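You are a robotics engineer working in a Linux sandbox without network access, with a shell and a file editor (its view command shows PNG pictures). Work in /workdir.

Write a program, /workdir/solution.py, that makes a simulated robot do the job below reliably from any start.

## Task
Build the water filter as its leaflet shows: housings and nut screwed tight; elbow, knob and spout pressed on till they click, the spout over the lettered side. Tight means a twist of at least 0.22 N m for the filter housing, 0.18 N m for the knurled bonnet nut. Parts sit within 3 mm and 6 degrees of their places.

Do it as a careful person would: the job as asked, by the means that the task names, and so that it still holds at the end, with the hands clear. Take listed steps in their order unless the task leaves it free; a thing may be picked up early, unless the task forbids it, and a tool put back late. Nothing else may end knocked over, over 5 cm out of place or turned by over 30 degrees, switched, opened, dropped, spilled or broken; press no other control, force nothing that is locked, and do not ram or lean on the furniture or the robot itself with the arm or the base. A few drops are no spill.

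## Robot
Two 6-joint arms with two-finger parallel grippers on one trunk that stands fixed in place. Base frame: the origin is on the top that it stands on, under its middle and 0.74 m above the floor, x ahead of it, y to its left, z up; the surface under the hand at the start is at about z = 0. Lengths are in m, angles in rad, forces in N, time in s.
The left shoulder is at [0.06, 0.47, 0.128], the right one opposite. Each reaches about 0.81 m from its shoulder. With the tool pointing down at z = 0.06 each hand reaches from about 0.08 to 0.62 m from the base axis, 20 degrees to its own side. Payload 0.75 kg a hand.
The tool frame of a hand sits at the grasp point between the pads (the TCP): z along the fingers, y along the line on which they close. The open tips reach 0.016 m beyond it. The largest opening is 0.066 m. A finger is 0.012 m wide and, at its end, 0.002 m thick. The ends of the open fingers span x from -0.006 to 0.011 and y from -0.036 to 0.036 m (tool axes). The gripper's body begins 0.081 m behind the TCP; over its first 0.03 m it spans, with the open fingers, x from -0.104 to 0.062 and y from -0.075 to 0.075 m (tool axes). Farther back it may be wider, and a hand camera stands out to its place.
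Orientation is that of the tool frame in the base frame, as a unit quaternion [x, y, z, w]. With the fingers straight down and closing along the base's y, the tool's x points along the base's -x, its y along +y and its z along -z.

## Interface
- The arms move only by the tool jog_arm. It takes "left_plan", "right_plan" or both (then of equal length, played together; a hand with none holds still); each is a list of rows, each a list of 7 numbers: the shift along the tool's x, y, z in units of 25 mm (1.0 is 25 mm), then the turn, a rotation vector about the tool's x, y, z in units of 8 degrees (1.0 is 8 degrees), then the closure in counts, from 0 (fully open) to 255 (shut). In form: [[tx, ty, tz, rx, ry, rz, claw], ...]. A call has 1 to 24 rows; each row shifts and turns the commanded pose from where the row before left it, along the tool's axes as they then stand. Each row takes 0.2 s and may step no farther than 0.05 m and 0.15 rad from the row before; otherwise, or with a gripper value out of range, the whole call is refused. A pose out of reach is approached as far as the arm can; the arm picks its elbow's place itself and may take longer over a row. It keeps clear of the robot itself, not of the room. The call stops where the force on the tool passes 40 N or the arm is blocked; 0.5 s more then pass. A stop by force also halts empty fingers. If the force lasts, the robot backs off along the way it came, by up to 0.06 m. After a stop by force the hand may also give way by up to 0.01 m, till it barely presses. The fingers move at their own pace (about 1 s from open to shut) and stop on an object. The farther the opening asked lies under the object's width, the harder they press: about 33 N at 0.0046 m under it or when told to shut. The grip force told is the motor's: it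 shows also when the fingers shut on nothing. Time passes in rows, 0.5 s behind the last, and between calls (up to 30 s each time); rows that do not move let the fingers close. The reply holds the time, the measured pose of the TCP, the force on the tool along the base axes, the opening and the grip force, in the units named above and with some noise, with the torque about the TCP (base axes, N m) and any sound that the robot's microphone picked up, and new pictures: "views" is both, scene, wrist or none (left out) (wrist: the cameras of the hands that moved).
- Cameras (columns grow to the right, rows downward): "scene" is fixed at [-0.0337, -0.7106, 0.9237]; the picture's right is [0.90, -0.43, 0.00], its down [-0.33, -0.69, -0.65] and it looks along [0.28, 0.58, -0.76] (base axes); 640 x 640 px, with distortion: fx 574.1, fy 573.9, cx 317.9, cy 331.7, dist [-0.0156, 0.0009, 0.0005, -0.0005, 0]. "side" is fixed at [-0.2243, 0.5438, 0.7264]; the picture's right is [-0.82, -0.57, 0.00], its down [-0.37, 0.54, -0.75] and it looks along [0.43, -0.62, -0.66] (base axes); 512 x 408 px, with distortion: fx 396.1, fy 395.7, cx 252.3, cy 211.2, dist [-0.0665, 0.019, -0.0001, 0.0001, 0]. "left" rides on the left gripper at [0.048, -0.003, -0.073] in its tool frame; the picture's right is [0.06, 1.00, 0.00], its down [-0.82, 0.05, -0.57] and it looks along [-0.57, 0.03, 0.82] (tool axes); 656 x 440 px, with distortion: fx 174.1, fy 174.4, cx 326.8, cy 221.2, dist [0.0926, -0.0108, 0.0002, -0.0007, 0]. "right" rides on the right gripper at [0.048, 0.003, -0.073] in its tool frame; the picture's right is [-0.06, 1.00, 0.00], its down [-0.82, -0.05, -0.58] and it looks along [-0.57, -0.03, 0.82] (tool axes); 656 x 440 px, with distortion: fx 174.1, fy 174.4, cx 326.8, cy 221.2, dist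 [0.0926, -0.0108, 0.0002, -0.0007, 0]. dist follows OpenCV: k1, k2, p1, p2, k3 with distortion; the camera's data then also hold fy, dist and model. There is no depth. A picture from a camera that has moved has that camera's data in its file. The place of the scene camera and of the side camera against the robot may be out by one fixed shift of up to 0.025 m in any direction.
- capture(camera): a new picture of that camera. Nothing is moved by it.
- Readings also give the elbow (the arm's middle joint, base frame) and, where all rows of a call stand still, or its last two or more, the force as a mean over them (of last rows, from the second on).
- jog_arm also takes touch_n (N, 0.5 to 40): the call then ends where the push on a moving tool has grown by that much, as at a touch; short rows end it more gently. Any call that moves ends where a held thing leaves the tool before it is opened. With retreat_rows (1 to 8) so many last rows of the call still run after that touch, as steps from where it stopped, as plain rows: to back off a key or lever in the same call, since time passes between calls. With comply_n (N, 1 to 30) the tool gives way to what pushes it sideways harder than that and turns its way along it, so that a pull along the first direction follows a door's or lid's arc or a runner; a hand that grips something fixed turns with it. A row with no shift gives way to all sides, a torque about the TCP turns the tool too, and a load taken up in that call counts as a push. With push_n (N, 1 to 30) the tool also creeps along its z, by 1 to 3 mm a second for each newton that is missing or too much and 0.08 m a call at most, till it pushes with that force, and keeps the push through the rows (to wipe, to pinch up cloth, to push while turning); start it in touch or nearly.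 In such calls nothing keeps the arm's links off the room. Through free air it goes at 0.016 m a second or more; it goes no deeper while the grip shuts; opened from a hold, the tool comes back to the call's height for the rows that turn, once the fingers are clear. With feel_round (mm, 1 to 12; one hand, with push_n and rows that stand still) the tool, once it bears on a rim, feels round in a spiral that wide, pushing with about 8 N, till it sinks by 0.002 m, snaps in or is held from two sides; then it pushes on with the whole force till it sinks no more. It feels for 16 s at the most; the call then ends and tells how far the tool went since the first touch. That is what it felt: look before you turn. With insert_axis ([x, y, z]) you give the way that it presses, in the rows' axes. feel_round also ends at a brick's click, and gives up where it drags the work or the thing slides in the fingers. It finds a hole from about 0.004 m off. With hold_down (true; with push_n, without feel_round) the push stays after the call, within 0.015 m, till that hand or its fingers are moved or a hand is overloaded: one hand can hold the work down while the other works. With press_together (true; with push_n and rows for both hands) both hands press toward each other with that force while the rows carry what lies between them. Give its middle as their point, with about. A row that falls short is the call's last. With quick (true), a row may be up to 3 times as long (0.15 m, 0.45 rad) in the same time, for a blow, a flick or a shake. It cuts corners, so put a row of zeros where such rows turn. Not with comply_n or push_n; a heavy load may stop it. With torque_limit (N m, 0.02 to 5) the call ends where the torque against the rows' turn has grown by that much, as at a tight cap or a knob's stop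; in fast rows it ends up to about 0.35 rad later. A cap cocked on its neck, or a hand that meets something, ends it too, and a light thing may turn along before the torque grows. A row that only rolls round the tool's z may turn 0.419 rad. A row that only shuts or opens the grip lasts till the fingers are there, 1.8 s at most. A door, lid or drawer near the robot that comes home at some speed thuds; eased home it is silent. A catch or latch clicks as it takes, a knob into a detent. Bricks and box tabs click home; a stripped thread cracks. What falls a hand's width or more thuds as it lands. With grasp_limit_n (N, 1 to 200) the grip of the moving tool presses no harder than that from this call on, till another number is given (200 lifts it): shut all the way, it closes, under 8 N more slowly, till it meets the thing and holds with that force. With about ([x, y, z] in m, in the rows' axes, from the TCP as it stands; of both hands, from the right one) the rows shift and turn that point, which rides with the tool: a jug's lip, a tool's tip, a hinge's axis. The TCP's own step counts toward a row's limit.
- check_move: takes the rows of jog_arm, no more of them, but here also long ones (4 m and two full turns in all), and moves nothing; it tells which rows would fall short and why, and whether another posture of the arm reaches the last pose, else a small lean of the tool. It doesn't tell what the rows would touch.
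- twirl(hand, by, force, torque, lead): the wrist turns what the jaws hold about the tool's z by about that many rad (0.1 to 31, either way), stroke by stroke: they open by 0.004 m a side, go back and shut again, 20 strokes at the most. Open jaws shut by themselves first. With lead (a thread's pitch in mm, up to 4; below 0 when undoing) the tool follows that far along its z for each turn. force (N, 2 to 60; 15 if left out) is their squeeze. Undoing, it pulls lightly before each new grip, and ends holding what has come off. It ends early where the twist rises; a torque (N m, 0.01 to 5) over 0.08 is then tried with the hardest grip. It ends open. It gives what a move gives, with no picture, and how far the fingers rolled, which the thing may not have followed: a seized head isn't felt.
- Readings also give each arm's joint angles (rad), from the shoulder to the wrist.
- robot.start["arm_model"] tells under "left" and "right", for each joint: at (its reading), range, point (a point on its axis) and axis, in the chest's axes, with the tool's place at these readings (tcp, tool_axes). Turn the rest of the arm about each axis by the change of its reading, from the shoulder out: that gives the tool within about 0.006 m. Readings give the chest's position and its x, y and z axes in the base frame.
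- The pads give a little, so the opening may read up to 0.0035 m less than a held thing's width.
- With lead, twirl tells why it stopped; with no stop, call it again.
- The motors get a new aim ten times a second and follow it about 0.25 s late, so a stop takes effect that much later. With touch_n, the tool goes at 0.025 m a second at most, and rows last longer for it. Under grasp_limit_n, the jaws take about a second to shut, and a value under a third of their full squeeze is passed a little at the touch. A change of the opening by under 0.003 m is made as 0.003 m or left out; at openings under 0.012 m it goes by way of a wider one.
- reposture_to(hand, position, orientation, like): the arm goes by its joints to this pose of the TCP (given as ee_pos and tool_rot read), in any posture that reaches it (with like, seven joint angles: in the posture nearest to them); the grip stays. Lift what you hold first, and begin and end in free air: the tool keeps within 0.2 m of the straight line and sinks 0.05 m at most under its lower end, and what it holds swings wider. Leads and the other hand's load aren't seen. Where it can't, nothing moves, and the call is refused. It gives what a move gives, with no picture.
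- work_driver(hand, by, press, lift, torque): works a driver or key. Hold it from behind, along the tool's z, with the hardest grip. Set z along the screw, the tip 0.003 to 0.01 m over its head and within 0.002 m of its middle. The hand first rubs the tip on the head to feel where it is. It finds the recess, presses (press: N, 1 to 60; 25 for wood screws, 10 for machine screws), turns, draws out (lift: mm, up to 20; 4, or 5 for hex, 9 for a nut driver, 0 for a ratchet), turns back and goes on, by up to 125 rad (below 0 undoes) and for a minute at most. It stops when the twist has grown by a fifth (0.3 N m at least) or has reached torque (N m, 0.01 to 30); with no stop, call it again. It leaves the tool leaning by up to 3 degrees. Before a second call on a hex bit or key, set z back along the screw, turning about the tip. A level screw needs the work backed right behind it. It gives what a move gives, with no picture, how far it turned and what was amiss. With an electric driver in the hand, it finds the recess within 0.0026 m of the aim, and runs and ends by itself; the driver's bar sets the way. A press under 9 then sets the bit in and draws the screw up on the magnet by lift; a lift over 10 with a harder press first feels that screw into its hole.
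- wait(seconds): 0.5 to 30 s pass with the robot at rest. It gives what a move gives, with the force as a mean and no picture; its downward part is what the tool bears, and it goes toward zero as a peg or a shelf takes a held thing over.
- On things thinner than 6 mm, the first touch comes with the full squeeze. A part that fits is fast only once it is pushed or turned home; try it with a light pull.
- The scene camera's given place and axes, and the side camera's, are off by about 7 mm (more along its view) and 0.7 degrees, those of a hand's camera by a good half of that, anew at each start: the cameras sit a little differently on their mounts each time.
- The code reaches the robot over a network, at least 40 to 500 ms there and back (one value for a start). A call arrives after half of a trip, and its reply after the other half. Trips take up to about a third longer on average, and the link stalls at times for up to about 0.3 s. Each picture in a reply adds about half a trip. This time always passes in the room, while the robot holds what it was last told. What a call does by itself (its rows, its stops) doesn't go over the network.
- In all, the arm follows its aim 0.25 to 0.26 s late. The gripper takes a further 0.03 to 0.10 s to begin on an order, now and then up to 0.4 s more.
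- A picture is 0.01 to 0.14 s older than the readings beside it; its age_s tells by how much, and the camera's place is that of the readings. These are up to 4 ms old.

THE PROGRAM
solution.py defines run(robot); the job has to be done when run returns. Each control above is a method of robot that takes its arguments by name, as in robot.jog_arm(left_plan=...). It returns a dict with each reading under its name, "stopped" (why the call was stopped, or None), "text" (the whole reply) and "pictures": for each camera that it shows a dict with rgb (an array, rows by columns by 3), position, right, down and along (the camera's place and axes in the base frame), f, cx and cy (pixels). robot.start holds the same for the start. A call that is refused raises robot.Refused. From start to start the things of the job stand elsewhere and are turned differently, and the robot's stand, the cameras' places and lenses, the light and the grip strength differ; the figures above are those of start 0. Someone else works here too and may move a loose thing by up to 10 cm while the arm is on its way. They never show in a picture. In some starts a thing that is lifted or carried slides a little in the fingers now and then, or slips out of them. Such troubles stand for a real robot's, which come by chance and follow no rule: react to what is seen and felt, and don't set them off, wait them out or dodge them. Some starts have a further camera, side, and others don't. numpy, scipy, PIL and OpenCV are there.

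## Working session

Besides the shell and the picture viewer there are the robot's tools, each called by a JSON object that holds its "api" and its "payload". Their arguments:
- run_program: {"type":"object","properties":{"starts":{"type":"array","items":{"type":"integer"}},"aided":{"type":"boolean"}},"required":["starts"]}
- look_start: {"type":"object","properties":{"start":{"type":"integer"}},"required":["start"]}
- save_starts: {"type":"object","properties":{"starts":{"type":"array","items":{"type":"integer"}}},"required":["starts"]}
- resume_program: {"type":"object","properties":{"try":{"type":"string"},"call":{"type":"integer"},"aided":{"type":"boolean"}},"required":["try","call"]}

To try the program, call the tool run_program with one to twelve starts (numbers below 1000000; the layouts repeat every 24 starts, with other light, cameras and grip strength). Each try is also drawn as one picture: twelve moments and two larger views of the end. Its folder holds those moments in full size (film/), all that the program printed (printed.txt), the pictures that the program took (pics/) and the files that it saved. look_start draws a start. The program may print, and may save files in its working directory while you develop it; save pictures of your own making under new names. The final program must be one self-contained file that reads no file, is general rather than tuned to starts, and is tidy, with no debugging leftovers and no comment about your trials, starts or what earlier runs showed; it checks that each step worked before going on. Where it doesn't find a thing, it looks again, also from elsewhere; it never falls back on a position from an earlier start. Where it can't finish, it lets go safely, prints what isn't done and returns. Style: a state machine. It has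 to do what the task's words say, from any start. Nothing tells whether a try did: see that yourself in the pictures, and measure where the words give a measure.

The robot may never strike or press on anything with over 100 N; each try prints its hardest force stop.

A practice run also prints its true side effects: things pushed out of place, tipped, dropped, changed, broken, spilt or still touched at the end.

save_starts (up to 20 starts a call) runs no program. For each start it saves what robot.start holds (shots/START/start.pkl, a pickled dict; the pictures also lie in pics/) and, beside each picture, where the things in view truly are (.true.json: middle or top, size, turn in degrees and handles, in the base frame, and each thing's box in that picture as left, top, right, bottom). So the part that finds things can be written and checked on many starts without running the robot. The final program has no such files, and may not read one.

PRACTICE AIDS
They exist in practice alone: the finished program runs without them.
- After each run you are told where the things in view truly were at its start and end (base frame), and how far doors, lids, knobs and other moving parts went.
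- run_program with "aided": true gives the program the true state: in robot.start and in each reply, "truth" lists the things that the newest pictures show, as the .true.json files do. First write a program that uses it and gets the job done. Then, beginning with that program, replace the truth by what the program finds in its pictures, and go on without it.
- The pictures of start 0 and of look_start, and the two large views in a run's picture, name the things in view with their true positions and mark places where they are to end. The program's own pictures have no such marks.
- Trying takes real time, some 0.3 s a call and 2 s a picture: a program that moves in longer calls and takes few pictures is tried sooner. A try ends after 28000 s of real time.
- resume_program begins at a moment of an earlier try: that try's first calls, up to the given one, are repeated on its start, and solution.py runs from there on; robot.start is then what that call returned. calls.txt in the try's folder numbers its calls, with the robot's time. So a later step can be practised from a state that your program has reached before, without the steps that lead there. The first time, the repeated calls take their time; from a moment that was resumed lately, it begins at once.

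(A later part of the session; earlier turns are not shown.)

```bash
cd /workdir && cat src/h_job.py
```

```text
# --------------------------------------------------------------- the leaflet


@dataclass
class Step:
    """How one part goes in. Heights are those of its foot over the table, in MM."""

    kind: str
    station: float       # its place along the base
    clear: float         # from here down it has to go straight
    entry: float         # here it meets the mouth of its seat
    caught: float        # from here down it is surely in
    seat: float
    tips: float          # the fingertips' height over its foot
    width: float         # between the fingers
    squeeze: float       # N
    force: float = 12    # N, with which it is set in
    lowest: float = 0    # where it is let go because the fingers cannot follow
    keyed: tuple = ()    # the hand's turns on a part that has to point one way
    wall: float = 0      # a ring is taken by its wall, this far from its middle
    press: tuple = ()    # the fingers' gap and their height over its foot when they press it home
    clicks: bool = False
    torque: float = 0    # N m

    def grip(self, spin, lean):
        """The tool's pose in the part's axes."""
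        axes = pointing(0, lean)
        pads = [0, self.wall * MM, (self.tips + 3 * np.cos(lean) + 6 * abs(np.sin(lean))) * MM]
        return spun(spin) @ pose(pads - axes @ PINCH, axes)


STEPS = [
    Step("check valve", INLET, 54, 54, 52, 30, 6, 11, 12, force=5, lowest=49),
    Step("elbow", INLET, 54, 54, 50, 43, 17, 17, 30, keyed=(0, 180), press=(3, 35), clicks=True),
    *[Step("gasket", x, 56, 45, 47, 30, 0, 4, 10, force=3, lowest=44.5, wall=26.7, press=(51, 5))
      for x in (SEDIMENT, CARBON)],
    Step("sediment cartridge", SEDIMENT, 56, 56, 50, 44, 72, 33, 20),
    Step("carbon cartridge", CARBON, 56, 56, 50, 44, 72, 33, 20),
    *[Step("stopper", x, 129, 129, 126.5, 120, 13.5, 13, 25, press=(3, 22)) for x in (SEDIMENT, CARBON)],
    *[Step("housing", x, 142, 44, 42.7, 35, 119, 36.5, 33, force=8, torque=0.22) for x in (CARBON, SEDIMENT)],
    Step("valve core", TAP, 52, 52, 49, 30, 12, 14.6, 33, lowest=41.5, press=(0, 46)),
    Step("bonnet nut", TAP, 76, 66, 51, 43.5, 2.5, 32.5, 33, force=6, torque=0.18),
    Step("knob", TAP, 76, 76, 73.5, 66, 12, 29, 30, press=(12, 23), clicks=True),
    Step("collar", OUTLET, 46, 46, 42, 30, 4, 33.5, 25, force=8),
    Step("spout", OUTLET, 46, 46, 43.3, 32, 39, 10, 33, force=32, keyed=(-90, -86, -94, -82, -98), clicks=True),
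]
SNUG = 0.16    # N m: a twist that shows a thread to be run down
LEANS = np.array([0, -10, 10, -20, 20, -30]) * DEG
LOOKOUTS = (    # x, y toward the arm's own side, the hand's turn and its lean
    (0.19, 0.06, 0, 0), (0.30, 0.17, 0, -18), (0.27, 0.22, 0, 12), (0.14, 0.25, 0, 10), (0.24, 0.34, 90, 10),
    (0.18, 0.15, 90, -25), (0.20, 0.22, 170, 0), (0.28, 0.04, 180, -25), (0.19, 0.05, 135, 15))

# ----------------------------------------------------------------- the job


class Job:
    """The state machine: each state is a method that gives the next one."""

    def __init__(self, robot):
        self.arms = [Arm(robot, "left"), Arm(robot, "right")]
        self.base, self.rack = Thing("base"), Thing("rack")
        self.loose = [Thing(step.kind) for step in STEPS]
        self.room = Room(self.arms, [Thing("robot", pose()), Thing("leaflet", pose()), self.base, self.rack] + self.loose)
        self.todo = list(STEPS)
        self.fitted = {}    # the parts that are in, with their places in the base's axes
        self.views = []
        self.step = self.part = self.arm = None
        self.grip = None    # the tool's pose in the part's axes, as planned
        self.held = None    # the part's pose in the tool's axes, as measured
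        self.sketch = None  # its outline as it looked when the fingers shut
        self.spin = 0.0     # how it is to be turned in its seat
        self.offset = np.zeros(3)    # how far the seat is seen to lie off its station

    def run(self, state=None):
        state = state or self.calibrate
        while state:
            checkpoint(self, state)  #D
            state = state()

    # ---- helpers

    def travel(self, arm, tool, **options):
        if self.held is None or arm is not self.arm:
            return self.room.travel(arm, arm.nearest(tool), **options)
        return self.room.travel(arm, arm.nearest(tool), [self.part], carry(self.held, self.part.shape.hull[::2]), **options)

    def park(self, arm):
        spot = pose([0.27, 0.42 * arm.side, 0.22], pointing(-90 * DEG * arm.side))
        if norm((arm.tool() - spot)[:3, 3]) > 0.04:
            self.travel(arm, spot)

    def use(self, arm):
        self.arm = arm
        self.park(self.arms[arm is self.arms[0]])

    def target(self, height, spin=None):
        """The place of the part over its station."""
        return self.base.place @ pose([self.step.station * MM, 0, height * MM]) @ spun(self.spin if spin is None else spin)

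    def effort(self, arm, tool, rise, gap):
        """How awkward it is for the arm to come straight down to the tool pose."""
        way = [raised(tool, height) for height in (0, rise / 2, rise)]
        if not all(arm.reaches(each) for each in way):
            return np.inf
        joints = [arm.joints_for(each) for each in way]
        free = self.room.clearance(arm, joints, gap, [self.part], alone=True) / MM
        return (np.mean(np.maximum(20 - free, 0)) / 4 + max(7 - free.min(), 0) * 3
                + 4 * ramp(arm.overreach(way[0]), -0.06, 0) + 0.1 * abs(joints[0][5]) + 0.5 * abs(joints[0][3]))

    def creep(self, point, goal):
        """Lowers a point of the tool onto the goal by small steps, each of which mends the aim."""
        for _ in range(6):
            error = goal - carry(self.arm.tool(), point)
            note("  creep", np.round(error / MM, 1))  #D
            if error[2] > -1.2 * MM and norm(error[:2]) < 1.5 * MM:
                break
            self.arm.nudge(point, error[:2], [np.clip(-0.9 * error[2], 0, 6 * MM)])

    def place_base(self, place):
        self.base.place = place
        for part, seat in self.fitted.items():
            part.place = place @ seat

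    def track_base(self, view):
        others = self.room.around(self.base)
        _, start = slide([view], self.base.shape, [self.base.place @ spun(a * DEG) for a in (-2, 0, 2)],
                         grid(8 * MM, 2 * MM), others, 2.0)[0]
        place, _ = fit([view], self.base.shape, self.base.place, (4, 4, 1, 0.15, 0.15, 2), others, start=start,
                       reaches=(6, 4, 3, 2, 2))
        note("base moved", np.round(to_twist(inverse(self.base.place) @ place) / MM, 1), likeness([view], self.base.shape, place, others=others))  #D
        self.place_base(place)

    def clicked(self):
        return any("snap" in arm.heard for arm in self.arms)

    def height(self, point):
        return carry(self.arm.tool(), point)[2] / MM - self.base.place[2, 3] / MM

    def sink(self, point, bottom, force, line=None):
        """Lowers a point of the tool till it is that low, something snaps or the push has grown to the force.

        It is steered along the upright line through the given point, if there is one.
        """
        arm, push, stalled = self.arm, 0.1, False
        for _ in range(30):
            before = self.height(point)
            note("  sink", np.round(carry(inverse(self.target(0, 0)) @ arm.tool(), point) / MM, 1), push, arm.force, arm.torque)  #D
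            push += 4 * stalled
            if before < bottom + 0.3 or self.clicked() or stalled and (push > 1.5 * force or arm.force[2] > force):
                break
            stride = 0.4 if stalled else min(before - bottom + 0.3, 2.5 if force < 10 else 4)
            aside = np.zeros(2) if line is None else (line - carry(arm.tool(), point))[:2]
            arm.nudge(point, aside * (not stalled), [stride * MM], push=push)
            stalled = before - self.height(point) < 0.6
        return self.height(point)

    # ---- states

    def calibrate(self):
        for arm in self.arms:
            self.use(arm)
            for x, y, yaw, lean in LOOKOUTS:
                self.travel(arm, pose([x, y * arm.side - 0.02, 0.2], pointing(-yaw * DEG * arm.side, lean * DEG)))
                self.views.append(arm.look())
        base = truth_place(self, "base")  #D
        self.place_base(calibrate(self.arms, self.views, base))
        note("errors", *[np.round(arm.errors / MM, 1) for arm in self.arms], to_twist(self.base.place))  #D
        return self.survey

    def survey(self):
        truth_survey(self)  #D
        self.room.floor = 0.0
        return self.choose

    def choose(self):
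        if not self.todo:
            return self.finish
        self.step = self.todo[0]
        for arm in self.arms:
            arm.heard = ""
        self.part = next(part for part in self.loose if part.kind == self.step.kind)
        return self.plan

    def plan(self):
        """Picks the arm and the grip that suit both the part's place and its seat."""
        step, plans = self.step, []
        spins = np.array(step.keyed or range(0, 360, 15)) * DEG
        for arm in self.arms:
            for lean in LEANS:
                grips = [step.grip(spin, lean) for spin in spins]
                take = np.array([self.effort(arm, self.part.place @ grip, 0.035, (step.width + 18) * MM) for grip in grips])
                take += 3 * abs(np.sin(spins)) * bool(step.wall)    # a gasket's rest leaves room at its sides
                if not np.isfinite(take).any():
                    continue
                bottom = max(step.seat, step.lowest)
                ends = [self.target(bottom, 0) @ grip for grip in grips]
                give = np.array([self.effort(arm, end, (step.clear + 14 - bottom) * MM, (step.width + 6) * MM)
                                 - abs(end[:3, 1] @ self.base.place[:3, 0]) for end in ends])
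                first, last = ((take + give).argmin(),) * 2 if step.keyed else (take.argmin(), give.argmin())
                plans.append((take[first] + give[last] + abs(lean) / (12 * DEG), arm, grips[first], spins[last] - spins[first]))
        cost, arm, self.grip, self.spin = min(plans, key=lambda plan: plan[0], default=[np.inf] * 4)
        if cost > 40:
            raise Trouble("no grip suits both its place and its seat")
        note("PLAN", step.kind, arm.name, round(cost, 1), "lean", round(np.arcsin(self.grip[2, 0]) / DEG), "yaws", round(heading(-self.part.place @ self.grip) / DEG), round(heading(-self.target(0) @ self.grip) / DEG))  #D
        self.use(arm)
        return self.approach

    def approach(self):
        arm, part, step = self.arm, self.part, self.step
        arm.set_opening((step.width + 26) * MM)
        rise = max(part.shape.hull[:, 2].max() - step.tips * MM + 0.02, 0.035)
        views = [self.travel(arm, raised(part.place @ self.grip, rise), rest=1, look=True)]
        others = self.room.around(part)
        _, start = slide(views, part.shape, [part.place], grid(10 * MM, MM), others)[0]
        slack = (5, 5, 0.7, 0.1, 0.1, 0.1) if not step.keyed else (5, 5, 0.7, 2, 2, 5)
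        old = part.place  #D
        part.place, _ = fit(views, part.shape, part.place, slack, others, start=start)
        note("part moved", np.round(to_twist(inverse(old) @ part.place) / MM, 1), likeness(views, part.shape, part.place, others=others)); snap(self, views[-1], "hover")  #D
        arm.set_opening((step.width + (9 if step.wall else 16)) * MM)
        arm.move(raised(part.place @ self.grip, rise - 0.01))
        arm.move(raised(part.place @ self.grip, 8 * MM))
        self.creep(Z * FINGERTIP, carry(part.place @ self.grip, Z * FINGERTIP))
        views.append(arm.look())
        old = part.place  #D
        part.place, _ = fit(views[-1:], part.shape, part.place, slack, others)
        note("part moved", np.round(to_twist(inverse(old) @ part.place) / MM, 1), likeness(views[-1:], part.shape, part.place, others=others)); snap(self, views[-1], "at")  #D
        return self.grasp

    def grasp(self):
        arm, part, step = self.arm, self.part, self.step
        arm.set_opening(0)
        view = arm.send([], rest=2, look=True, grasp_limit_n=step.squeeze)
        if abs(arm.gap / MM - step.width) > 3:
            raise Trouble("the fingers did not close on it")
        self.held = inverse(arm.tool()) @ part.place
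        note("pinch", np.round(carry(self.held @ self.grip, PINCH) / MM, 1), "gap", arm.gap)  #D
        self.held[1, 3] -= carry(self.held @ self.grip, PINCH)[1]
        if step.wall:
            turns = [Y * a + Z * b for a in range(-15, 16, 5) for b in range(-12, 13, 3)]
            self.held = self.swung(view, part.shape, turns, 2 * MM, (3, 0.4, 3, 2, 8, 6))[1]
        self.sketch = sketch(view, part.shape, arm.tool() @ self.held)
        part.place = arm.tool() @ self.held  #D
        snap(self, view, "shut")  #D
        arm.move(raised(arm.tool(), 0.03))
        return self.bring

    def swung(self, view, shape, turns, span, slack):
        """Fits the held part anew, trying it shifted in the fingers and turned about them."""
        tool = view.tool()
        place, pinch = tool @ self.held, tool @ pose(PINCH)
        guesses = [pinch @ pose(axes=turn(vector * DEG)) @ inverse(pinch) @ place for vector in turns]
        starts = slide([view], shape, guesses, grid(span, MM, tool[:3, 0], tool[:3, 2]))
        fits = [fit([view], shape, place, slack, frame=pinch, start=start)[0] for _, start in starts[:3]]
        score, best = slide([view], shape, fits, np.zeros((1, 3)))[0]
        note("hold", np.round(to_twist(inverse(pinch) @ best @ inverse(place) @ pinch) / np.repeat([MM, DEG], 3), 1), np.round([likeness([view], shape, place)[0], score], 2), "gap", view.gap)  #D
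        return score, inverse(tool) @ best

    def check_hold(self, view):
        """Sees whether the part has slid in the fingers since they shut."""
        if abs(view.gap / MM - self.step.width) > 3:
            raise Trouble("it is no longer held as it was taken")
        score, held = self.swung(view, self.sketch, [Y * a for a in range(-24, 25, 4)], 10 * MM, (4, 0.4, 4, 1, 6, 1.5))
        if score > 1.25 * likeness([view], self.sketch, view.tool() @ self.held)[0] + 0.08:
            note("SLID")  #D
            self.held = held
        self.part.place = view.tool() @ self.held

    def bring(self):
        """Carries the part over its seat and measures both once more."""
        arm, step = self.arm, self.step
        view = self.travel(arm, self.target(step.clear + 22) @ inverse(self.held), rest=1, look=True)
        self.check_hold(view)
        self.track_base(view)
        snap(self, view, "over")  #D
        self.offset = np.zeros(3)
        if step.kind == "stopper":    # the cartridge under it has play on its spigot
            host = self.inside()[-1]
            seen = fit([view], host.shape, host.place, (1.5, 1.5, 0.3, 0.3, 0.3, 0.1), self.room.around(host))[0]
            self.offset = carry(seen - host.place, Z * 0.085) * [1, 1, 0]
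            note("host", self.offset / MM)  #D
        arm.move(self.target(step.clear + 11) @ inverse(self.held), 4 * MM)
        if step.clear > step.entry:
            arm.move(self.target(step.entry + 11) @ inverse(self.held))
        view = arm.look()
        self.check_hold(view)
        self.track_base(view)
        snap(self, view, "near")  #D
        return self.insert

    def peck(self, foot, centre):
        """Hops the part from where it bears on the rim to the next likeliest spot, till it sinks."""
        arm, start = self.arm, self.arm.joints
        first = landed = carry(arm.tool(), foot)
        ahead, across, _ = turn(Z * heading(arm.tool())).T
        error = np.clip(self.height(foot) - self.step.entry, -2, 2) * MM    # it lies along the camera's line of sight
        shifts = grid(4.5 * MM, 0.25 * MM)
        spots, odds = centre + ahead * error * 0.7 + shifts, np.exp(-np.hypot(shifts @ ahead, 1.5 * shifts @ across) / MM)
        lag = np.zeros(2)
        for index in range(20):
            odds *= 1 - 0.95 * np.exp(-(norm((spots - landed)[:, :2]) / (1.1 * MM)) ** 2)
            spot = spots[odds.argmax()]
            arm.nudge(foot, (spot - first)[:2] + lag, np.array([-2, -3.5, -1, 1, 2.5]) * MM, start, push=0.1)
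            landed = carry(arm.tool(), foot)
            note("  peck", *[np.round(carry(inverse(self.target(0, 0)), p) / MM, 1) for p in (spot, landed)], arm.force)  #D
            if first[2] - landed[2] > MM:
                return
            lag = np.clip(lag + (spot - landed)[:2] / min(index + 1.3, 3), -4 * MM, 4 * MM)
        raise Trouble("it does not go in")

    def insert(self):
        step, foot = self.step, self.held[:3, 3]
        centre = line = self.target(step.entry + 2)[:3, 3] + self.offset
        self.creep(foot, centre)
        while self.sink(foot, step.caught - 0.6, 2, line) > step.caught:
            line = self.peck(foot, centre)
        self.sink(foot, step.lowest or step.seat - 4, step.force)
        self.part.place = self.arm.tool() @ self.held
        note("  end", np.round(self.height(foot), 1), self.arm.force, self.arm.torque); snap(self, self.arm.look(), "in")  #D
        return self.release

    def release(self):
        arm, step = self.arm, self.step
        arm.set_opening(arm.gap + 8 * MM)
        arm.follow([arm.joints], push=0.1, rest=1)
        self.fitted[self.part] = inverse(self.base.place) @ self.target(max(self.height(self.held[:3, 3]), step.seat))
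        self.held = None
        arm.move(raised(arm.tool(), max(self.part.shape.hull[:, 2].max() - step.tips * MM + 0.015, 0.025)))
        arm.set_opening(OPENING)
        view = arm.look()
        self.track_base(view)
        snap(self, view, "free")  #D
        return self.press if step.press else self.screw if step.torque else self.inspect

    def press_once(self, avoid):
        """Presses on the part with the fingertips; gives the height at which it sits and the hand's turn."""
        step, (gap, top) = self.step, self.step.press
        face, choices = carry(self.part.place, Z * top * MM), []
        for lean in LEANS:
            point = np.array([(3.5 - 6 * np.sign(lean) * (gap > 0)) * MM, 0, FINGERTIP])    # where the tips touch
            for yaw in np.arange(0, 360, 30) * DEG:
                tool = pose(face, pointing(yaw, lean)) @ pose(-point)
                cost = abs(lean) / (5 * DEG) + sum(4 * np.cos(yaw - other) ** 2 for other in avoid)
                choices += [(cost + self.effort(arm, raised(tool, -0.01), 0.03, gap * MM) + (arm is not self.arm),
                             arm, tool, point) for arm in self.arms]
        _, arm, tool, point = min(choices, key=lambda choice: choice[0])
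        note("PRESS", arm.name, round(_, 1), round(np.arcsin(tool[2, 0]) / DEG))  #D
        self.use(arm)
        arm.set_opening(gap * MM)
        self.track_base(self.travel(arm, raised(tool, 0.018), rest=1, look=True))
        face = carry(self.part.place, Z * top * MM)
        arm.move(pose(face + Z * 8 * MM, tool[:3, :3]) @ pose(-point), 4 * MM)
        self.creep(point, face + Z * 2 * MM)
        height = self.sink(point, step.seat + top - 5, 30, face) - top
        note("  pressed", round(height, 1), arm.force); snap(self, arm.look(), "pressed")  #D
        arm.move(raised(arm.tool(), 0.025))
        return height, heading(tool)

    def press(self):
        step, turns = self.step, []
        while len(turns) < 2:
            height, yaw = self.press_once(turns)
            turns.append(yaw)
            if self.clicked() or height < step.seat + 1.2 and not step.clicks:
                break
        if abs(height - step.seat) > 2.5 and not self.clicked():
            raise Trouble("it does not go home")
        return self.inspect

    def sweep(self):
        """The arm, the lean and the run of the hand's turns that give the best stroke on a thread."""
        spins, sweeps = np.arange(720, 0, -7.5) * DEG, []
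        for arm in self.arms:
            for lean in np.array([0, 15, -15, 20, -20, 25, -25, 30, -30, 35, -35]) * DEG:
                tools = [self.part.place @ self.step.grip(spin, lean) for spin in spins[:48]]
                free = self.room.clearance(arm, [arm.joints_for(tool) for tool in tools], (self.step.width + 10) * MM,
                                           [self.part, *self.inside()], alone=True)
                good = np.tile((free > 8 * MM) & [arm.reaches(tool) for tool in tools], 2)
                ends = np.flatnonzero(np.diff(np.r_[False, good, False])).reshape(-1, 2)
                for first, last in ends:
                    strain = max(ramp(arm.overreach(tool), -0.1, 0) for tool in (tools * 2)[first:last])
                    sweeps.append((min(last - first, 14) - abs(lean) / (4 * DEG) - 2 * strain, arm, lean, spins[first:last][:40]))
        return max(sweeps, key=lambda sweep: sweep[0])[1:]

    def inside(self):
        return [part for part, seat in self.fitted.items() if abs(seat[0, 3] / MM - self.step.station) < 5]

    def twist(self, spins, lean):
        """Turns the gripped part on its axis, bearing down lightly; gives the twist at the end."""
        arm, tools = self.arm, [self.part.place @ self.step.grip(spin, lean) for spin in spins]
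        level = carry(arm.tool() - tools[0], PINCH)[2]
        arm.follow([arm.nearest(raised(tool, level)) for tool in tools], push=3)
        note("  turn", round(spins[-1] / DEG), np.round(carry(inverse(self.target(0, 0)) @ arm.tool(), PINCH) / MM, 1), "T", round(-arm.torque @ arm.tool()[:3, 2], 2), arm.force, arm.gap, arm.squeeze)  #D
        return -arm.torque @ arm.tool()[:3, 2]

    def stroke(self, stages, lean, squeeze, limit):
        """Grips, turns by stages till the twist reaches the limit and lets go; gives the greatest twist."""
        arm, most = self.arm, 0
        self.creep(PINCH, carry(self.part.place @ self.step.grip(0, lean), PINCH))
        arm.set_opening(0)
        arm.send([], rest=1, grasp_limit_n=squeeze)
        for spins in stages:
            most = max(most, self.twist(spins, lean))
            if most > limit:
                break
        arm.set_opening((self.step.width + 10) * MM)
        arm.follow([arm.joints], push=0.1, rest=1)
        return most

    def screw(self):
        """Runs the part down its thread with a light grip, then tightens it degree by degree."""
        step, part = self.step, self.part
        self.fitted[part][2, 3] = (self.fitted[part][2, 3] + step.seat * MM) / 2    # half way down its thread
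        self.place_base(self.base.place)
        arm, lean, spins = self.sweep()
        note("SWEEP", arm.name, lean / DEG, len(spins))  #D
        self.use(arm)
        grips = [step.grip(spin, lean) for spin in spins]
        arm.set_opening((step.width + 12) * MM)
        self.track_base(self.travel(arm, raised(part.place @ grips[0], 0.03), rest=1, look=True))
        arm.move(raised(part.place @ grips[0], 6 * MM))
        twist = 0
        for _ in range(int(5 * 2 * np.pi / np.ptp(spins)) + 2):
            if twist < SNUG:
                twist = self.stroke(np.array_split(spins[1:], len(spins) // 7 + 1), lean, 20, SNUG)
            else:
                twist = self.stroke(spins[0] - np.arange(1, 11)[:, None] * DEG, lean, 200, step.torque + 0.2)
                if twist > step.torque + 0.08:
                    arm.move(raised(arm.tool(), 0.04))
                    return self.inspect
            reached = np.argmin([norm(to_twist(inverse(part.place @ grip) @ arm.tool())) for grip in grips])
            back = [arm.nearest(raised(part.place @ grip, 4 * MM)) for grip in grips[reached::-1]]
            self.track_base(arm.follow(back, rest=1, look=True))
        raise Trouble("it does not get tight")

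    def inspect(self):
        arm, step = self.arm, self.step
        arm.set_opening(OPENING)
        self.fitted[self.part] = inverse(self.base.place) @ self.target(step.seat)
        view = arm.look()
        self.track_base(view)
        snap(self, view, "after")  #D
        self.loose.remove(self.part)
        self.todo.pop(0)
        return self.choose

    def finish(self):
        for arm in self.arms:
            self.park(arm)


def run(robot):
    Job(robot).run()
```

```bash
cd /workdir && cat src/c_vision.py
```

```text
# ------------------------------------------------------------------ vision

EDGE_NOISE = 0.5                                           # pixels
VIEW_NOISE = np.array([0.3 * MM] * 3 + [0.0015] * 3)       # what calibration leaves in a camera's pose


def ramp(value, low, high):
    return np.clip((value - low) / (high - low), 0, 1)


def colour_map(rgb, colour):
    """How much each pixel has the named colour, from 0 to 1."""
    red, green, blue = cv2.split(cv2.GaussianBlur(rgb.astype(np.float32), (0, 0), 0.8))

    def over(a, b):
        return (a - b) / (a + b + 20)

    warmth = over(red, blue)
    return {
        "blue": lambda: ramp(warmth, -0.08, -0.22),
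        "glass": lambda: ramp(warmth, 0.04, -0.04),
        "red": lambda: ramp(over(red, green), 0.16, 0.26),
        "green": lambda: ramp(over(green, np.maximum(red, blue)), 0.01, 0.1),
        "brass": lambda: ramp(over(green, blue), 0.18, 0.3),
        "brown": lambda: ramp(abs(over(red, green) - 0.13), 0.06, 0.03),
        "pale": lambda: ramp(abs(warmth), 0.17, 0.07) * ramp(green, 50, 90),
        "grey": lambda: ramp(abs(warmth + 0.02), 0.14, 0.07) * ramp(green, 210, 160),
        "steel": lambda: ramp(abs(warmth), 0.15, 0.08),
        "black": lambda: ramp(green, 100, 60),
    }[colour]()


class View:
    """One picture of a hand camera, with the readings that place it."""

    def __init__(self, picture, arm):
        self.arm, self.joints, self.gap, self.rgb = arm, arm.joints, arm.gap, picture["rgb"]
        left, _, right = np.linalg.svd(np.c_[picture["right"], picture["down"], picture["along"]])
        self.mount = inverse(arm.forward(arm.joints)) @ pose(picture["position"], left @ right)
        self.focus = np.array([picture["f"], picture.get("fy", picture["f"])])
        self.centre = np.array([picture["cx"], picture["cy"]])
        self.distortion = picture.get("dist", [0] * 5)
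        self.free = self.beside_fingers()

    def tool(self):
        return self.arm.tool(self.joints)

    def camera_in_tool(self):
        error = self.arm.errors[6:12]
        return pose(self.mount[:3, 3] + error[:3], turn(error[3:]) @ self.mount[:3, :3])

    def camera(self):
        return self.tool() @ self.camera_in_tool()

    def pixels(self, points):
        """Where points given in the camera's axes lie in the picture."""
        depth = np.maximum(points[..., 2], 1e-4)
        a, b = points[..., 0] / depth, points[..., 1] / depth
        k1, k2, p1, p2, k3 = self.distortion
        square = np.minimum(a * a + b * b, 5)
        gain = 1 + square * (k1 + square * (k2 + square * k3)) + np.clip(2 * (p1 * b + p2 * a), -0.1, 0.1)
        return np.stack([a * gain + p2 * square, b * gain + p1 * square], -1) * self.focus + self.centre

    def polygon(self, points):
        """The convex outline in the picture of points given in the camera's axes."""
        return cv2.convexHull(np.clip(self.pixels(points), -2000, 2000).round().astype(np.int32))

    def beside_fingers(self):
        covered = np.zeros(self.rgb.shape[:2], np.uint8)
        for side in (-1, 1):
            corners = carry(inverse(self.camera_in_tool()), finger_corners(self.gap, side))
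            for piece in (corners[:8], corners[4:]):
                cv2.fillConvexPoly(covered, self.polygon(piece), 1)
        return 1 - cv2.dilate(covered, np.ones((7, 7))).astype(np.float32)

    @lru_cache(6)
    def lab(self):
        lab = cv2.cvtColor(self.rgb.astype(np.float32) / 255, cv2.COLOR_RGB2Lab)
        return cv2.GaussianBlur(lab * np.float32([1, 1.5, 1.5]), (0, 0), 0.6)

    @lru_cache(12)
    def edge_map(self, blur):
        """The direction of the edges as (cos, sin) of twice its angle, shorter where they are faint."""
        smooth = cv2.GaussianBlur(self.lab(), (0, 0), 0.6)
        gx, gy = cv2.Sobel(smooth, -1, 1, 0) / 8, cv2.Sobel(smooth, -1, 0, 1) / 8
        xx, xy, yy = (sum(cv2.split(product)) for product in (gx * gx, gx * gy, gy * gy))
        weight = self.free / (xx + yy + 6)
        return cv2.GaussianBlur(cv2.merge([(xx - yy) * weight, 2 * xy * weight, self.free]), (0, 0), blur)

    @lru_cache(20)
    def colour_map(self, colour):
        return colour_map(self.rgb * self.arm.balance, colour) * self.free

    def nearest_edges(self, pixels, normals, reach):
        """How far along each normal the likeliest edge lies, and how strong it is."""
        steps = np.arange(-reach - 1, reach + 1.01, 0.5)
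        lines = pixels[:, None] + steps[:, None] * normals[:, None]
        across = (normals[:, ::-1] * [1, -1])[:, None]
        profile = sum(sample(self.lab(), lines + s * across, cv2.INTER_CUBIC) for s in (-1, 0, 1)) / 3
        slope = norm(profile[:, 2:] - profile[:, :-2])
        before, here, after, steps = slope[:, :-2], slope[:, 1:-1], slope[:, 2:], steps[2:-2]
        strength = here * ((here >= before) & (here > after) & (here > 0.8))
        offsets = steps + np.clip((before - after) / np.minimum(before - 2 * here + after, -1e-6), -1, 1) / 4
        best = (strength / (strength + 4) * np.exp(-2 * (steps / reach) ** 2)).argmax(1)
        rows = np.arange(len(best))
        return offsets[rows, best], strength[rows, best]


def sample(image, pixels, method=cv2.INTER_LINEAR):
    return cv2.remap(image, pixels.astype(np.float32), None, method)


def unhidden(points, place, eye, others):
    points = carry(place, points)
    points = points + unit(eye - points) * 1.5 * MM
    seen = np.ones(len(points), bool)
    for other in others:
        seen &= ~other.hides(points, eye)
    return seen


def trace(view, shape, place, others):
    """The outline as the view should show it: points, their pixels, normals and weights."""
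    camera = view.camera()
    points, tangents = shape.outline(carry(inverse(place), camera[:3, 3]))
    seen = unhidden(points, place, camera[:3, 3], others)
    points, tangents, into = points[seen], tangents[seen], inverse(camera) @ place
    pixels = view.pixels(carry(into, points))
    along = (view.pixels(carry(into, points + tangents / 100)) - pixels) * 100
    return points, pixels, unit(along)[:, ::-1] * [-1, 1], np.minimum(norm(along) / 3, 1)


def match(view, shape, place, shifts, others=(), blur=1.0):
    """For each shift of the place: sums of edge match, its weight, colour match and its weight."""
    camera = view.camera()
    into, moves = inverse(camera) @ place, (shifts @ camera[:3, :3])[:, None].astype(np.float32)
    sums = np.zeros((4, len(shifts)))
    points, _, normals, weights = trace(view, shape, place, others)
    if len(points):
        found = sample(view.edge_map(blur), view.pixels(carry(into, points).astype(np.float32) + moves))
        nx, ny = normals.T
        sums[0] = found[..., 0] @ (weights * (nx * nx - ny * ny)) + found[..., 1] @ (weights * 2 * nx * ny)
        sums[1] = found[..., 2] @ weights
    points, colours = shape.patches(carry(inverse(place), camera[:3, 3]))
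    seen = unhidden(points, place, camera[:3, 3], others)
    for colour in set(colours[seen]):
        pixels = view.pixels(carry(into, points[seen & (colours == colour)]).astype(np.float32) + moves)
        sums[2] += sample(view.colour_map(colour), pixels).sum(1)
        sums[3] += sample(view.free, pixels).sum(1)
    return sums


def likeness(views, shape, place, shifts=np.zeros((1, 3)), others=(), blur=1.0):
    """How well the pictures show the shape at each shift of the place, from 0 to 1."""
    edges, length, colour, area = sum(match(view, shape, place, shifts, others, blur) for view in views)
    if not shape.colours:
        return edges / (length + 5)
    return edges / (length + 5) * (0.2 + 0.8 * colour / (area + 1))


def evidence(view, shape, place, frame, others, reach):
    """What a view tells of a twist of the shape in the frame: information matrix and vector."""
    points, pixels, normals, weights = trace(view, shape, place, others)
    if not len(points):
        return np.zeros((6, 6)), np.zeros(6)
    offsets, strength = view.nearest_edges(pixels, normals, reach)
    weights = weights * sample(view.free, pixels[None])[0] * strength / (strength + 3)
    weights = weights / (1 + (offsets / (0.3 * reach)) ** 2) / EDGE_NOISE ** 2
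    into, points = inverse(view.camera()) @ frame, carry(inverse(frame) @ place, points)
    slopes = np.array([((view.pixels(carry(into @ from_twist(step), points)) - pixels) * normals).sum(1)
                       for step in np.eye(6) * 1e-5]) / 1e-5
    information, pull = (slopes * weights) @ slopes.T, slopes @ (weights * offsets)
    eye = inverse(into)[:3, 3]
    lever = np.eye(6)
    lever[:3, 3:] = np.cross(eye, np.eye(3)).T
    noise = (lever * VIEW_NOISE ** 2) @ lever.T
    depth = (points.mean(0) - eye) * 0.2 / max(norm(pixels - pixels.mean(0)).mean(), 1)    # blur alters sizes
    noise[:3, :3] += np.outer(depth, depth)
    damping = np.linalg.inv(np.eye(6) + information @ noise)
    return damping @ information, damping @ pull


def fit(views, shape, place, slack, others=(), frame=None, start=None, reaches=(4, 3, 2, 2, 2)):
    """Moves the shape onto the pictures' edges; gives its place and the information on it.

    slack is how far it is expected to lie from the given place, in MM and degrees
    along the axes of the frame. The search begins at start, if that is given.
    """
    frame = pose(place[:3, 3]) if frame is None else frame
    local, prior = inverse(frame) @ place, np.diag((np.array(slack) * np.repeat([MM, DEG], 3)) ** -2.0)
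    moved = frame if start is None else start @ inverse(local)
    for reach in reaches:
        parts = [evidence(view, shape, moved @ local, moved, others, reach) for view in views]
        information = sum(part[0] for part in parts)
        pull = sum(part[1] for part in parts) - prior @ to_twist(inverse(frame) @ moved)
        moved = moved @ from_twist(np.linalg.solve(information + prior, pull))
    return from_twist(to_twist(moved @ local)), information


def sketch(view, shape, place):
    """The shape's outline drawn onto the edges that this view shows, so that the thing can be known again."""
    points, pixels, normals, weights = trace(view, shape, place, ())
    offsets, strength = view.nearest_edges(pixels, normals, 4)
    into = inverse(view.camera()) @ place
    across = np.c_[normals, 0 * offsets] * carry(into, points)[:, 2:] / view.focus[0]
    weights = weights * sample(view.free, pixels[None])[0] * ramp(strength, 1, 5)
    return Shape(Wires(points + (across * offsets[:, None]) @ into[:3, :3],
                       (np.cross(Z, across) * 3 * weights[:, None]) @ into[:3, :3]))


def grid(span, step, first=X, second=Y):
    steps = np.arange(-round(span / step), round(span / step) + 1) * step
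    return (steps[:, None, None] * first + steps[:, None] * second).reshape(-1, 3)


def slide(views, shape, places, shifts, others=(), blur=1.0):
    """The best shift of each of the places, as (likeness, place), best first."""
    found = []
    for place in places:
        scores = likeness(views, shape, place, shifts, others, blur)
        found.append((scores.max(), pose(shifts[scores.argmax()]) @ place))
    return sorted(found, key=lambda item: -item[0])
```

```bash
cd /workdir && cat src/d_arm.py src/f_room.py
```

```text
# -------------------------------------------------------------------- arms

UPPER_ARM, FOREARM, HAND = np.array([0.05955, 0, 0.3]), 0.3, 0.19973
STRETCH = 0.597                                            # the farthest the wrist is sent from the shoulder
LOWEST = np.array([-3.0, -1.75, 0.25, -1.5, -1.8, -3.02])
HIGHEST = np.array([3.0, 1.2, 3.03, 1.5, 2.17, 3.02])
STEERING = np.array([0.25, 0, 0, 1, 1, 0])                 # each joint's share in small sideways steps
LEARNING = np.array([0.3, 0.4, 0.4, 0.2, 0.25, 0.25])      # how much of a joint's miss goes into the next aim
STIFFNESS = np.array([120, 265, 260, 100, 100, 20])        # N m per rad
ERROR_SPREAD = np.array([25, 20, 20, 45, 40, 60, 3, 3, 7, 7, 7, 7, 3, 3, 2, 4, 4, 4]) * 0.001
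OPENING = 0.066
FINGERTIP = 0.016
PINCH = np.array([0.002, 0, 0.013])                        # where the pads bear, in the tool's axes


class Trouble(Exception):
    """A step did not go as planned."""


class Dropped(Trouble):
    """The part is no longer in the fingers."""


class Arm:
    """One arm: its kinematics, the errors of its readings and its moves."""

    def __init__(self, robot, name):
        self.robot, self.name = robot, name
        self.side = 1 if name == "left" else -1
        self.shoulder = np.array([0.06, 0.47 * self.side, 0.128])
        self.errors = np.zeros(18)    # joint offsets, twist of the camera's mount, twist of the stand
        self.balance = np.ones(3, np.float32)    # gains that undo the camera's colour cast
        self.read(robot.start)
        self.aim = raised(self.forward(self.joints), 6.5 * MM)    # the commanded pose, under which the arm hangs
        if norm(to_twist(inverse(self.aim) @ pose(axes=pointing(0)))[3:]) < 3 * DEG:
            self.aim[:3, :3] = pointing(0)
        self.trim = np.zeros(6)       # what the last moves have shown the aim to lack
        self.claw = 0.0
        self.heard = ""

    def read(self, reply):
        axes = Rotation.from_quat(reply[self.name + "_tool_rot"]).as_matrix()
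        self.joints = self.backward(pose(reply[self.name + "_ee_pos"], axes))
        self.gap = reply[self.name + "_finger_gap"]
        self.squeeze = reply[self.name + "_finger_force"]
        self.force = np.array(reply[self.name + "_wrist_force"])
        self.torque = np.array(reply[self.name + "_wrist_torque"])

    def links(self, joints):
        """Elbow, wrist and tool pose for these joint angles, as the readings have them."""
        axes = turn(Z * joints[0]) @ turn(Y * joints[1])
        elbow = self.shoulder + axes @ UPPER_ARM
        axes = axes @ turn(Y * joints[2])
        wrist = elbow + axes[:, 2] * FOREARM
        axes = axes @ turn(Z * joints[3]) @ turn(Y * joints[4]) @ turn(Z * joints[5])
        return elbow, wrist, pose(wrist + axes[:, 2] * HAND, axes)

    def forward(self, joints):
        return self.links(joints)[2]

    def backward(self, tool):
        """The joint angles of a tool pose, as the readings have it."""
        wrist = tool[:3, 3] - tool[:3, 2] * HAND - self.shoulder
        upper, crook = norm(UPPER_ARM), np.arctan2(UPPER_ARM[0], UPPER_ARM[2])
        bend = np.arccos(np.clip((wrist @ wrist - upper ** 2 - FOREARM ** 2) / (2 * upper * FOREARM), -1, 1))
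        waist = np.arctan2(wrist[1], wrist[0])
        lift = (np.arctan2(norm(wrist[:2]), wrist[2]) - crook
                - np.arctan2(FOREARM * np.sin(bend), upper + FOREARM * np.cos(bend)))
        rest = (turn(Z * waist) @ turn(Y * (lift + bend + crook))).T @ tool[:3, :3]
        sign = 1 if rest[0, 2] >= 0 else -1
        return np.array([waist, lift, bend + crook, np.arctan2(sign * rest[1, 2], sign * rest[0, 2]),
                         sign * np.arccos(np.clip(rest[2, 2], -1, 1)),
                         np.arctan2(sign * rest[2, 1], -sign * rest[2, 0])])

    def tool(self, joints=None):
        """Where the tool truly is at these readings."""
        joints = self.joints if joints is None else joints
        return from_twist(self.errors[12:]) @ self.forward(joints + self.errors[:6])

    def overreach(self, tool):
        return norm(tool[:3, 3] - tool[:3, 2] * HAND - self.shoulder) - STRETCH

    def joints_for(self, tool):
        joints = self.backward(inverse(from_twist(self.errors[12:])) @ tool) - self.errors[:6]
        joints[5] = wrap(joints[5])
        return joints

    def reaches(self, tool):
        joints = self.joints_for(tool)
        return self.overreach(tool) <= 0 and (joints >= LOWEST).all() and (joints <= HIGHEST).all()

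    def nearest(self, tool):
        """Joint angles for the pose; where it is out of reach, for one nearer the shoulder."""
        inward = unit((self.shoulder - tool[:3, 3]) * [1, 1, 0])
        for _ in range(30):
            if self.overreach(tool) <= 0:
                break
            tool = pose(inward * (self.overreach(tool) + 0.2 * MM)) @ tool
        return np.clip(self.joints_for(tool), LOWEST, HIGHEST)

    def line(self, start, end, step):
        """Joint angles along the straight way between two tool poses."""
        twist = to_twist(inverse(start) @ end)
        count = int(max(norm(twist[:3]) / step, norm(twist[3:]) / 0.1)) + 1
        return [self.nearest(start @ from_twist(twist * (k + 1) / count)) for k in range(count)]

    def between(self, start, end):
        """Joint angles from one posture to another, a row's length apart."""
        count = 1
        while True:
            way = list(np.linspace(start, end, count + 1))
            tools = [self.forward(joints) for joints in way]
            steps = np.array([to_twist(inverse(a) @ b) for a, b in zip(tools, tools[1:])])
            excess = max(norm(steps[:, :3]).max() / 0.03, norm(steps[:, 3:]).max() / 0.115)
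            if excess <= 1:
                return way[1:]
            count = max(count + 1, int(count * excess))

    def send(self, aims, rest=0, look=False, **options):
        """Plays tool poses as rows. Gives the view if it looks, else why it stopped."""
        aims = list(aims) + [aims[-1] if aims else self.aim] * rest
        while aims:
            batch, aims = aims[:24], aims[24:]
            rows = [(to_twist(inverse(a) @ b) / np.repeat([0.025, 8 * DEG], 3)).tolist() + [self.claw]
                    for a, b in zip([self.aim] + batch, batch)]
            if look and not aims:
                options["views"] = "wrist"
            reply = self.robot.jog_arm(**{self.name + "_plan": rows}, **options)
            self.aim = batch[-1]
            self.absorb(reply)
            if reply["stopped"]:
                if "left the tool" in reply["stopped"]:
                    raise Dropped("it left the fingers")
                raise Trouble(reply["stopped"])
        return View(reply["pictures"][self.name], self) if look else None

    def absorb(self, reply):
        self.read(reply)
        self.heard += reply.get("heard") or ""
        if reply["stopped"] or "out of reach" in reply["text"]:
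            self.aim = self.forward(self.joints)

    def levers(self, joints, point):
        """How a point of the tool moves with each joint."""
        places = np.array([carry(self.tool(joints + step), point) for step in np.eye(7, 6) * 1e-5])
        return (places[:6] - places[6]).T / 1e-5

    def softness(self, joints):
        """How far each joint sags under the arm's weight, and how far friction holds it back."""
        elbow, wrist, tool = self.links(joints)
        outward = turn(Z * joints[0])[:, 0]
        elbow, wrist, hand = (np.array([elbow, wrist, (wrist + tool[:3, 3]) / 2]) - self.shoulder) @ outward
        load = 0.3 * elbow + 0.2 * wrist + 0.5 * hand
        return (np.array([0, 47 * load, 22 * (hand - elbow), 0, 60 * (hand - wrist), 0]) * 0.001,
                np.array([2, 2 + 32 * abs(load), 7.2, 2, 3.8, 2.5]) * 0.001)

    def follow(self, way, push=0, **options):
        """Goes through joint angles, aiming ahead by sag, friction and a downward push in N."""
        aims, at = [], self.joints
        for joints in way:
            moving = np.sign(joints - at) * (abs(joints - at) > 0.0003)
            sag, friction = self.softness(joints)
            windup = self.levers(joints, Z * FINGERTIP)[2] * push / STIFFNESS if push else 0
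            aims.append(joints - sag + moving * friction - windup + self.trim)
            at = joints
        aims = self.between(self.backward(self.aim), aims[0]) + aims[1:]
        view = self.send([self.forward(joints) for joints in aims], **options)
        if not push:
            self.trim = np.clip(self.trim + LEARNING * np.clip(at - self.joints, -0.015, 0.015), -0.025, 0.025)
        return view

    def move(self, tool, step=8 * MM, **options):
        return self.follow(self.line(self.tool(), tool, step), **options)

    def nudge(self, point, aside, depths, start=None, **options):
        """Takes a point of the tool through these depths, steering it by the wrist, whose joints stick least."""
        tool = self.forward(self.joints if start is None else start)
        way = [self.backward(raised(tool, -depth)) for depth in depths]
        steering = STEERING * (np.linalg.pinv(self.levers(way[-1], point)[:2] * STEERING) @ aside)
        return self.follow([joints + steering for joints in way], **options)

    def set_opening(self, gap):
        """The opening that the fingers take during the next move."""
        self.claw = float(np.clip(255 * (1 - gap / OPENING), 0, 255))

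    def look(self):
        return self.send([], rest=1, look=True)
# ------------------------------------------------------------------- room

HAND_BOXES = ((-25, 25, 75, -105, -81), (-104, -50, 22, -140, -92), (-50, 30, 28, -190, -105),
              (25, 62, 17, -110, -66))    # rail, far camera, motor, near camera: x, half y and z in MM
ROOMY = 0.025


def hand_points(gap):
    """Points all over the hand, in the tool's axes."""
    points = []
    for side in (-1, 1):
        corners = finger_corners(gap, side)
        for level in np.vstack([np.linspace(corners[:4], corners[4:8], 8), corners[None, 8:]]):
            points += [level, (level + level[[1, 3, 0, 2]]) / 2]
    for x0, x1, y, z0, z1 in HAND_BOXES:
        lines = [np.linspace(a, b, int((b - a) / 18) + 2) for a, b in ((x0, x1), (-y, y), (z0, z1))]
        points.append(np.stack(np.meshgrid(*lines), -1).reshape(-1, 3) * MM)
    return np.vstack(points)


def arm_points(arm, joints, on_tool):
    """The points that ride on the tool, then eight along the middle of the forearm."""
    elbow, wrist, _ = arm.links(joints)
    return np.vstack([carry(arm.tool(joints), on_tool), np.linspace(elbow, wrist, 8)])


class Room:
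    """What is known to stand on the table, and ways for the arms that keep clear of it."""

    def __init__(self, arms, things):
        self.arms, self.things = arms, things
        self.floor = 0.14    # till the table is surveyed, things this tall may stand anywhere

    def around(self, *left_out):
        return [thing for thing in self.things if thing.place is not None and thing not in left_out]

    def clearance(self, arm, way, gap, left_out=(), load=None, alone=False):
        """For each posture of the way, how far hand, load and forearm stay from everything."""
        on_tool = hand_points(gap)
        spare = 8 * MM * ramp(on_tool[:, 2], -0.03, FINGERTIP)    # fingertips are meant to come close
        if load is not None:
            on_tool, spare = np.vstack([on_tool, load]), np.r_[spare, np.zeros(len(load))]
        points = np.vstack([arm_points(arm, joints, on_tool) for joints in way])
        free = np.minimum(points[:, 2] - self.floor, 0.1)
        for thing in self.around(*left_out):
            near = norm(points - thing.middle()) < thing.shape.radius + 0.07
            if near.any():
                free[near] = np.minimum(free[near], thing.distance(points[near]))
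        for other in self.arms:
            if other is not arm and not alone:
                free = np.minimum(free, norm(points - carry(other.tool(), Z * -0.1)) - 0.14)
        return (free.reshape(len(way), -1) + np.r_[spare, [-0.04] * 8]).min(1)

    def routes(self, arm, goal):
        """Ways to a posture by their corners: the straight one, higher ones, then roundabout ones."""
        start, end = arm.tool(), arm.tool(goal)
        yield [goal]
        for aside in (0, 0.25, -0.25):
            for extra in (0, 0.03, 0.06, 0.1, 0.15):
                level = max(start[2, 3], end[2, 3]) + extra
                up = arm.line(start, raised(start, level - start[2, 3]), 0.03)
                down = arm.line(end, raised(end, level - end[2, 3]), 0.03)[::-1]
                over = [up[-1] * (1 - u) + down[0] * u + [aside, 0, 0, 0, 0, 0] for u in (0.25, 0.75)]
                yield up + over + down + [goal]

    def travel(self, arm, goal, left_out=(), load=None, **options):
        """Takes the arm to a posture by the first way that is clear."""
        gap = arm.gap if load is not None else max(arm.gap, OPENING * (1 - arm.claw / 255))
        ends = self.clearance(arm, [arm.joints, goal], gap, left_out, load) - 2 * MM
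        best_margin, best = -np.inf, None
        for corners in self.routes(arm, goal):
            way = [q for a, b in zip([arm.joints] + corners, corners) if norm(b - a) > 1e-3 for q in arm.between(a, b)]
            way = way or [goal]
            gone = np.cumsum(norm(np.diff([arm.joints] + way, axis=0))) * 0.04
            wanted = np.minimum(ROOMY, np.minimum(ends[0] + gone, ends[1] + gone[-1] - gone))
            free = self.clearance(arm, way, gap, left_out, load)
            margin = (free - wanted).min() + min(free.min() - min(ends.min(), 8 * MM), 0) * 10
            if margin > best_margin + MM:
                best_margin, best = margin, way
            if margin >= -3 * MM:
                break
        note("travel", len(best), "margin", round(best_margin / MM), "ends", np.round(ends / MM))  #D
        if best_margin < -0.09:
            raise Trouble("there is no clear way")
        return arm.follow(best, **options)
```

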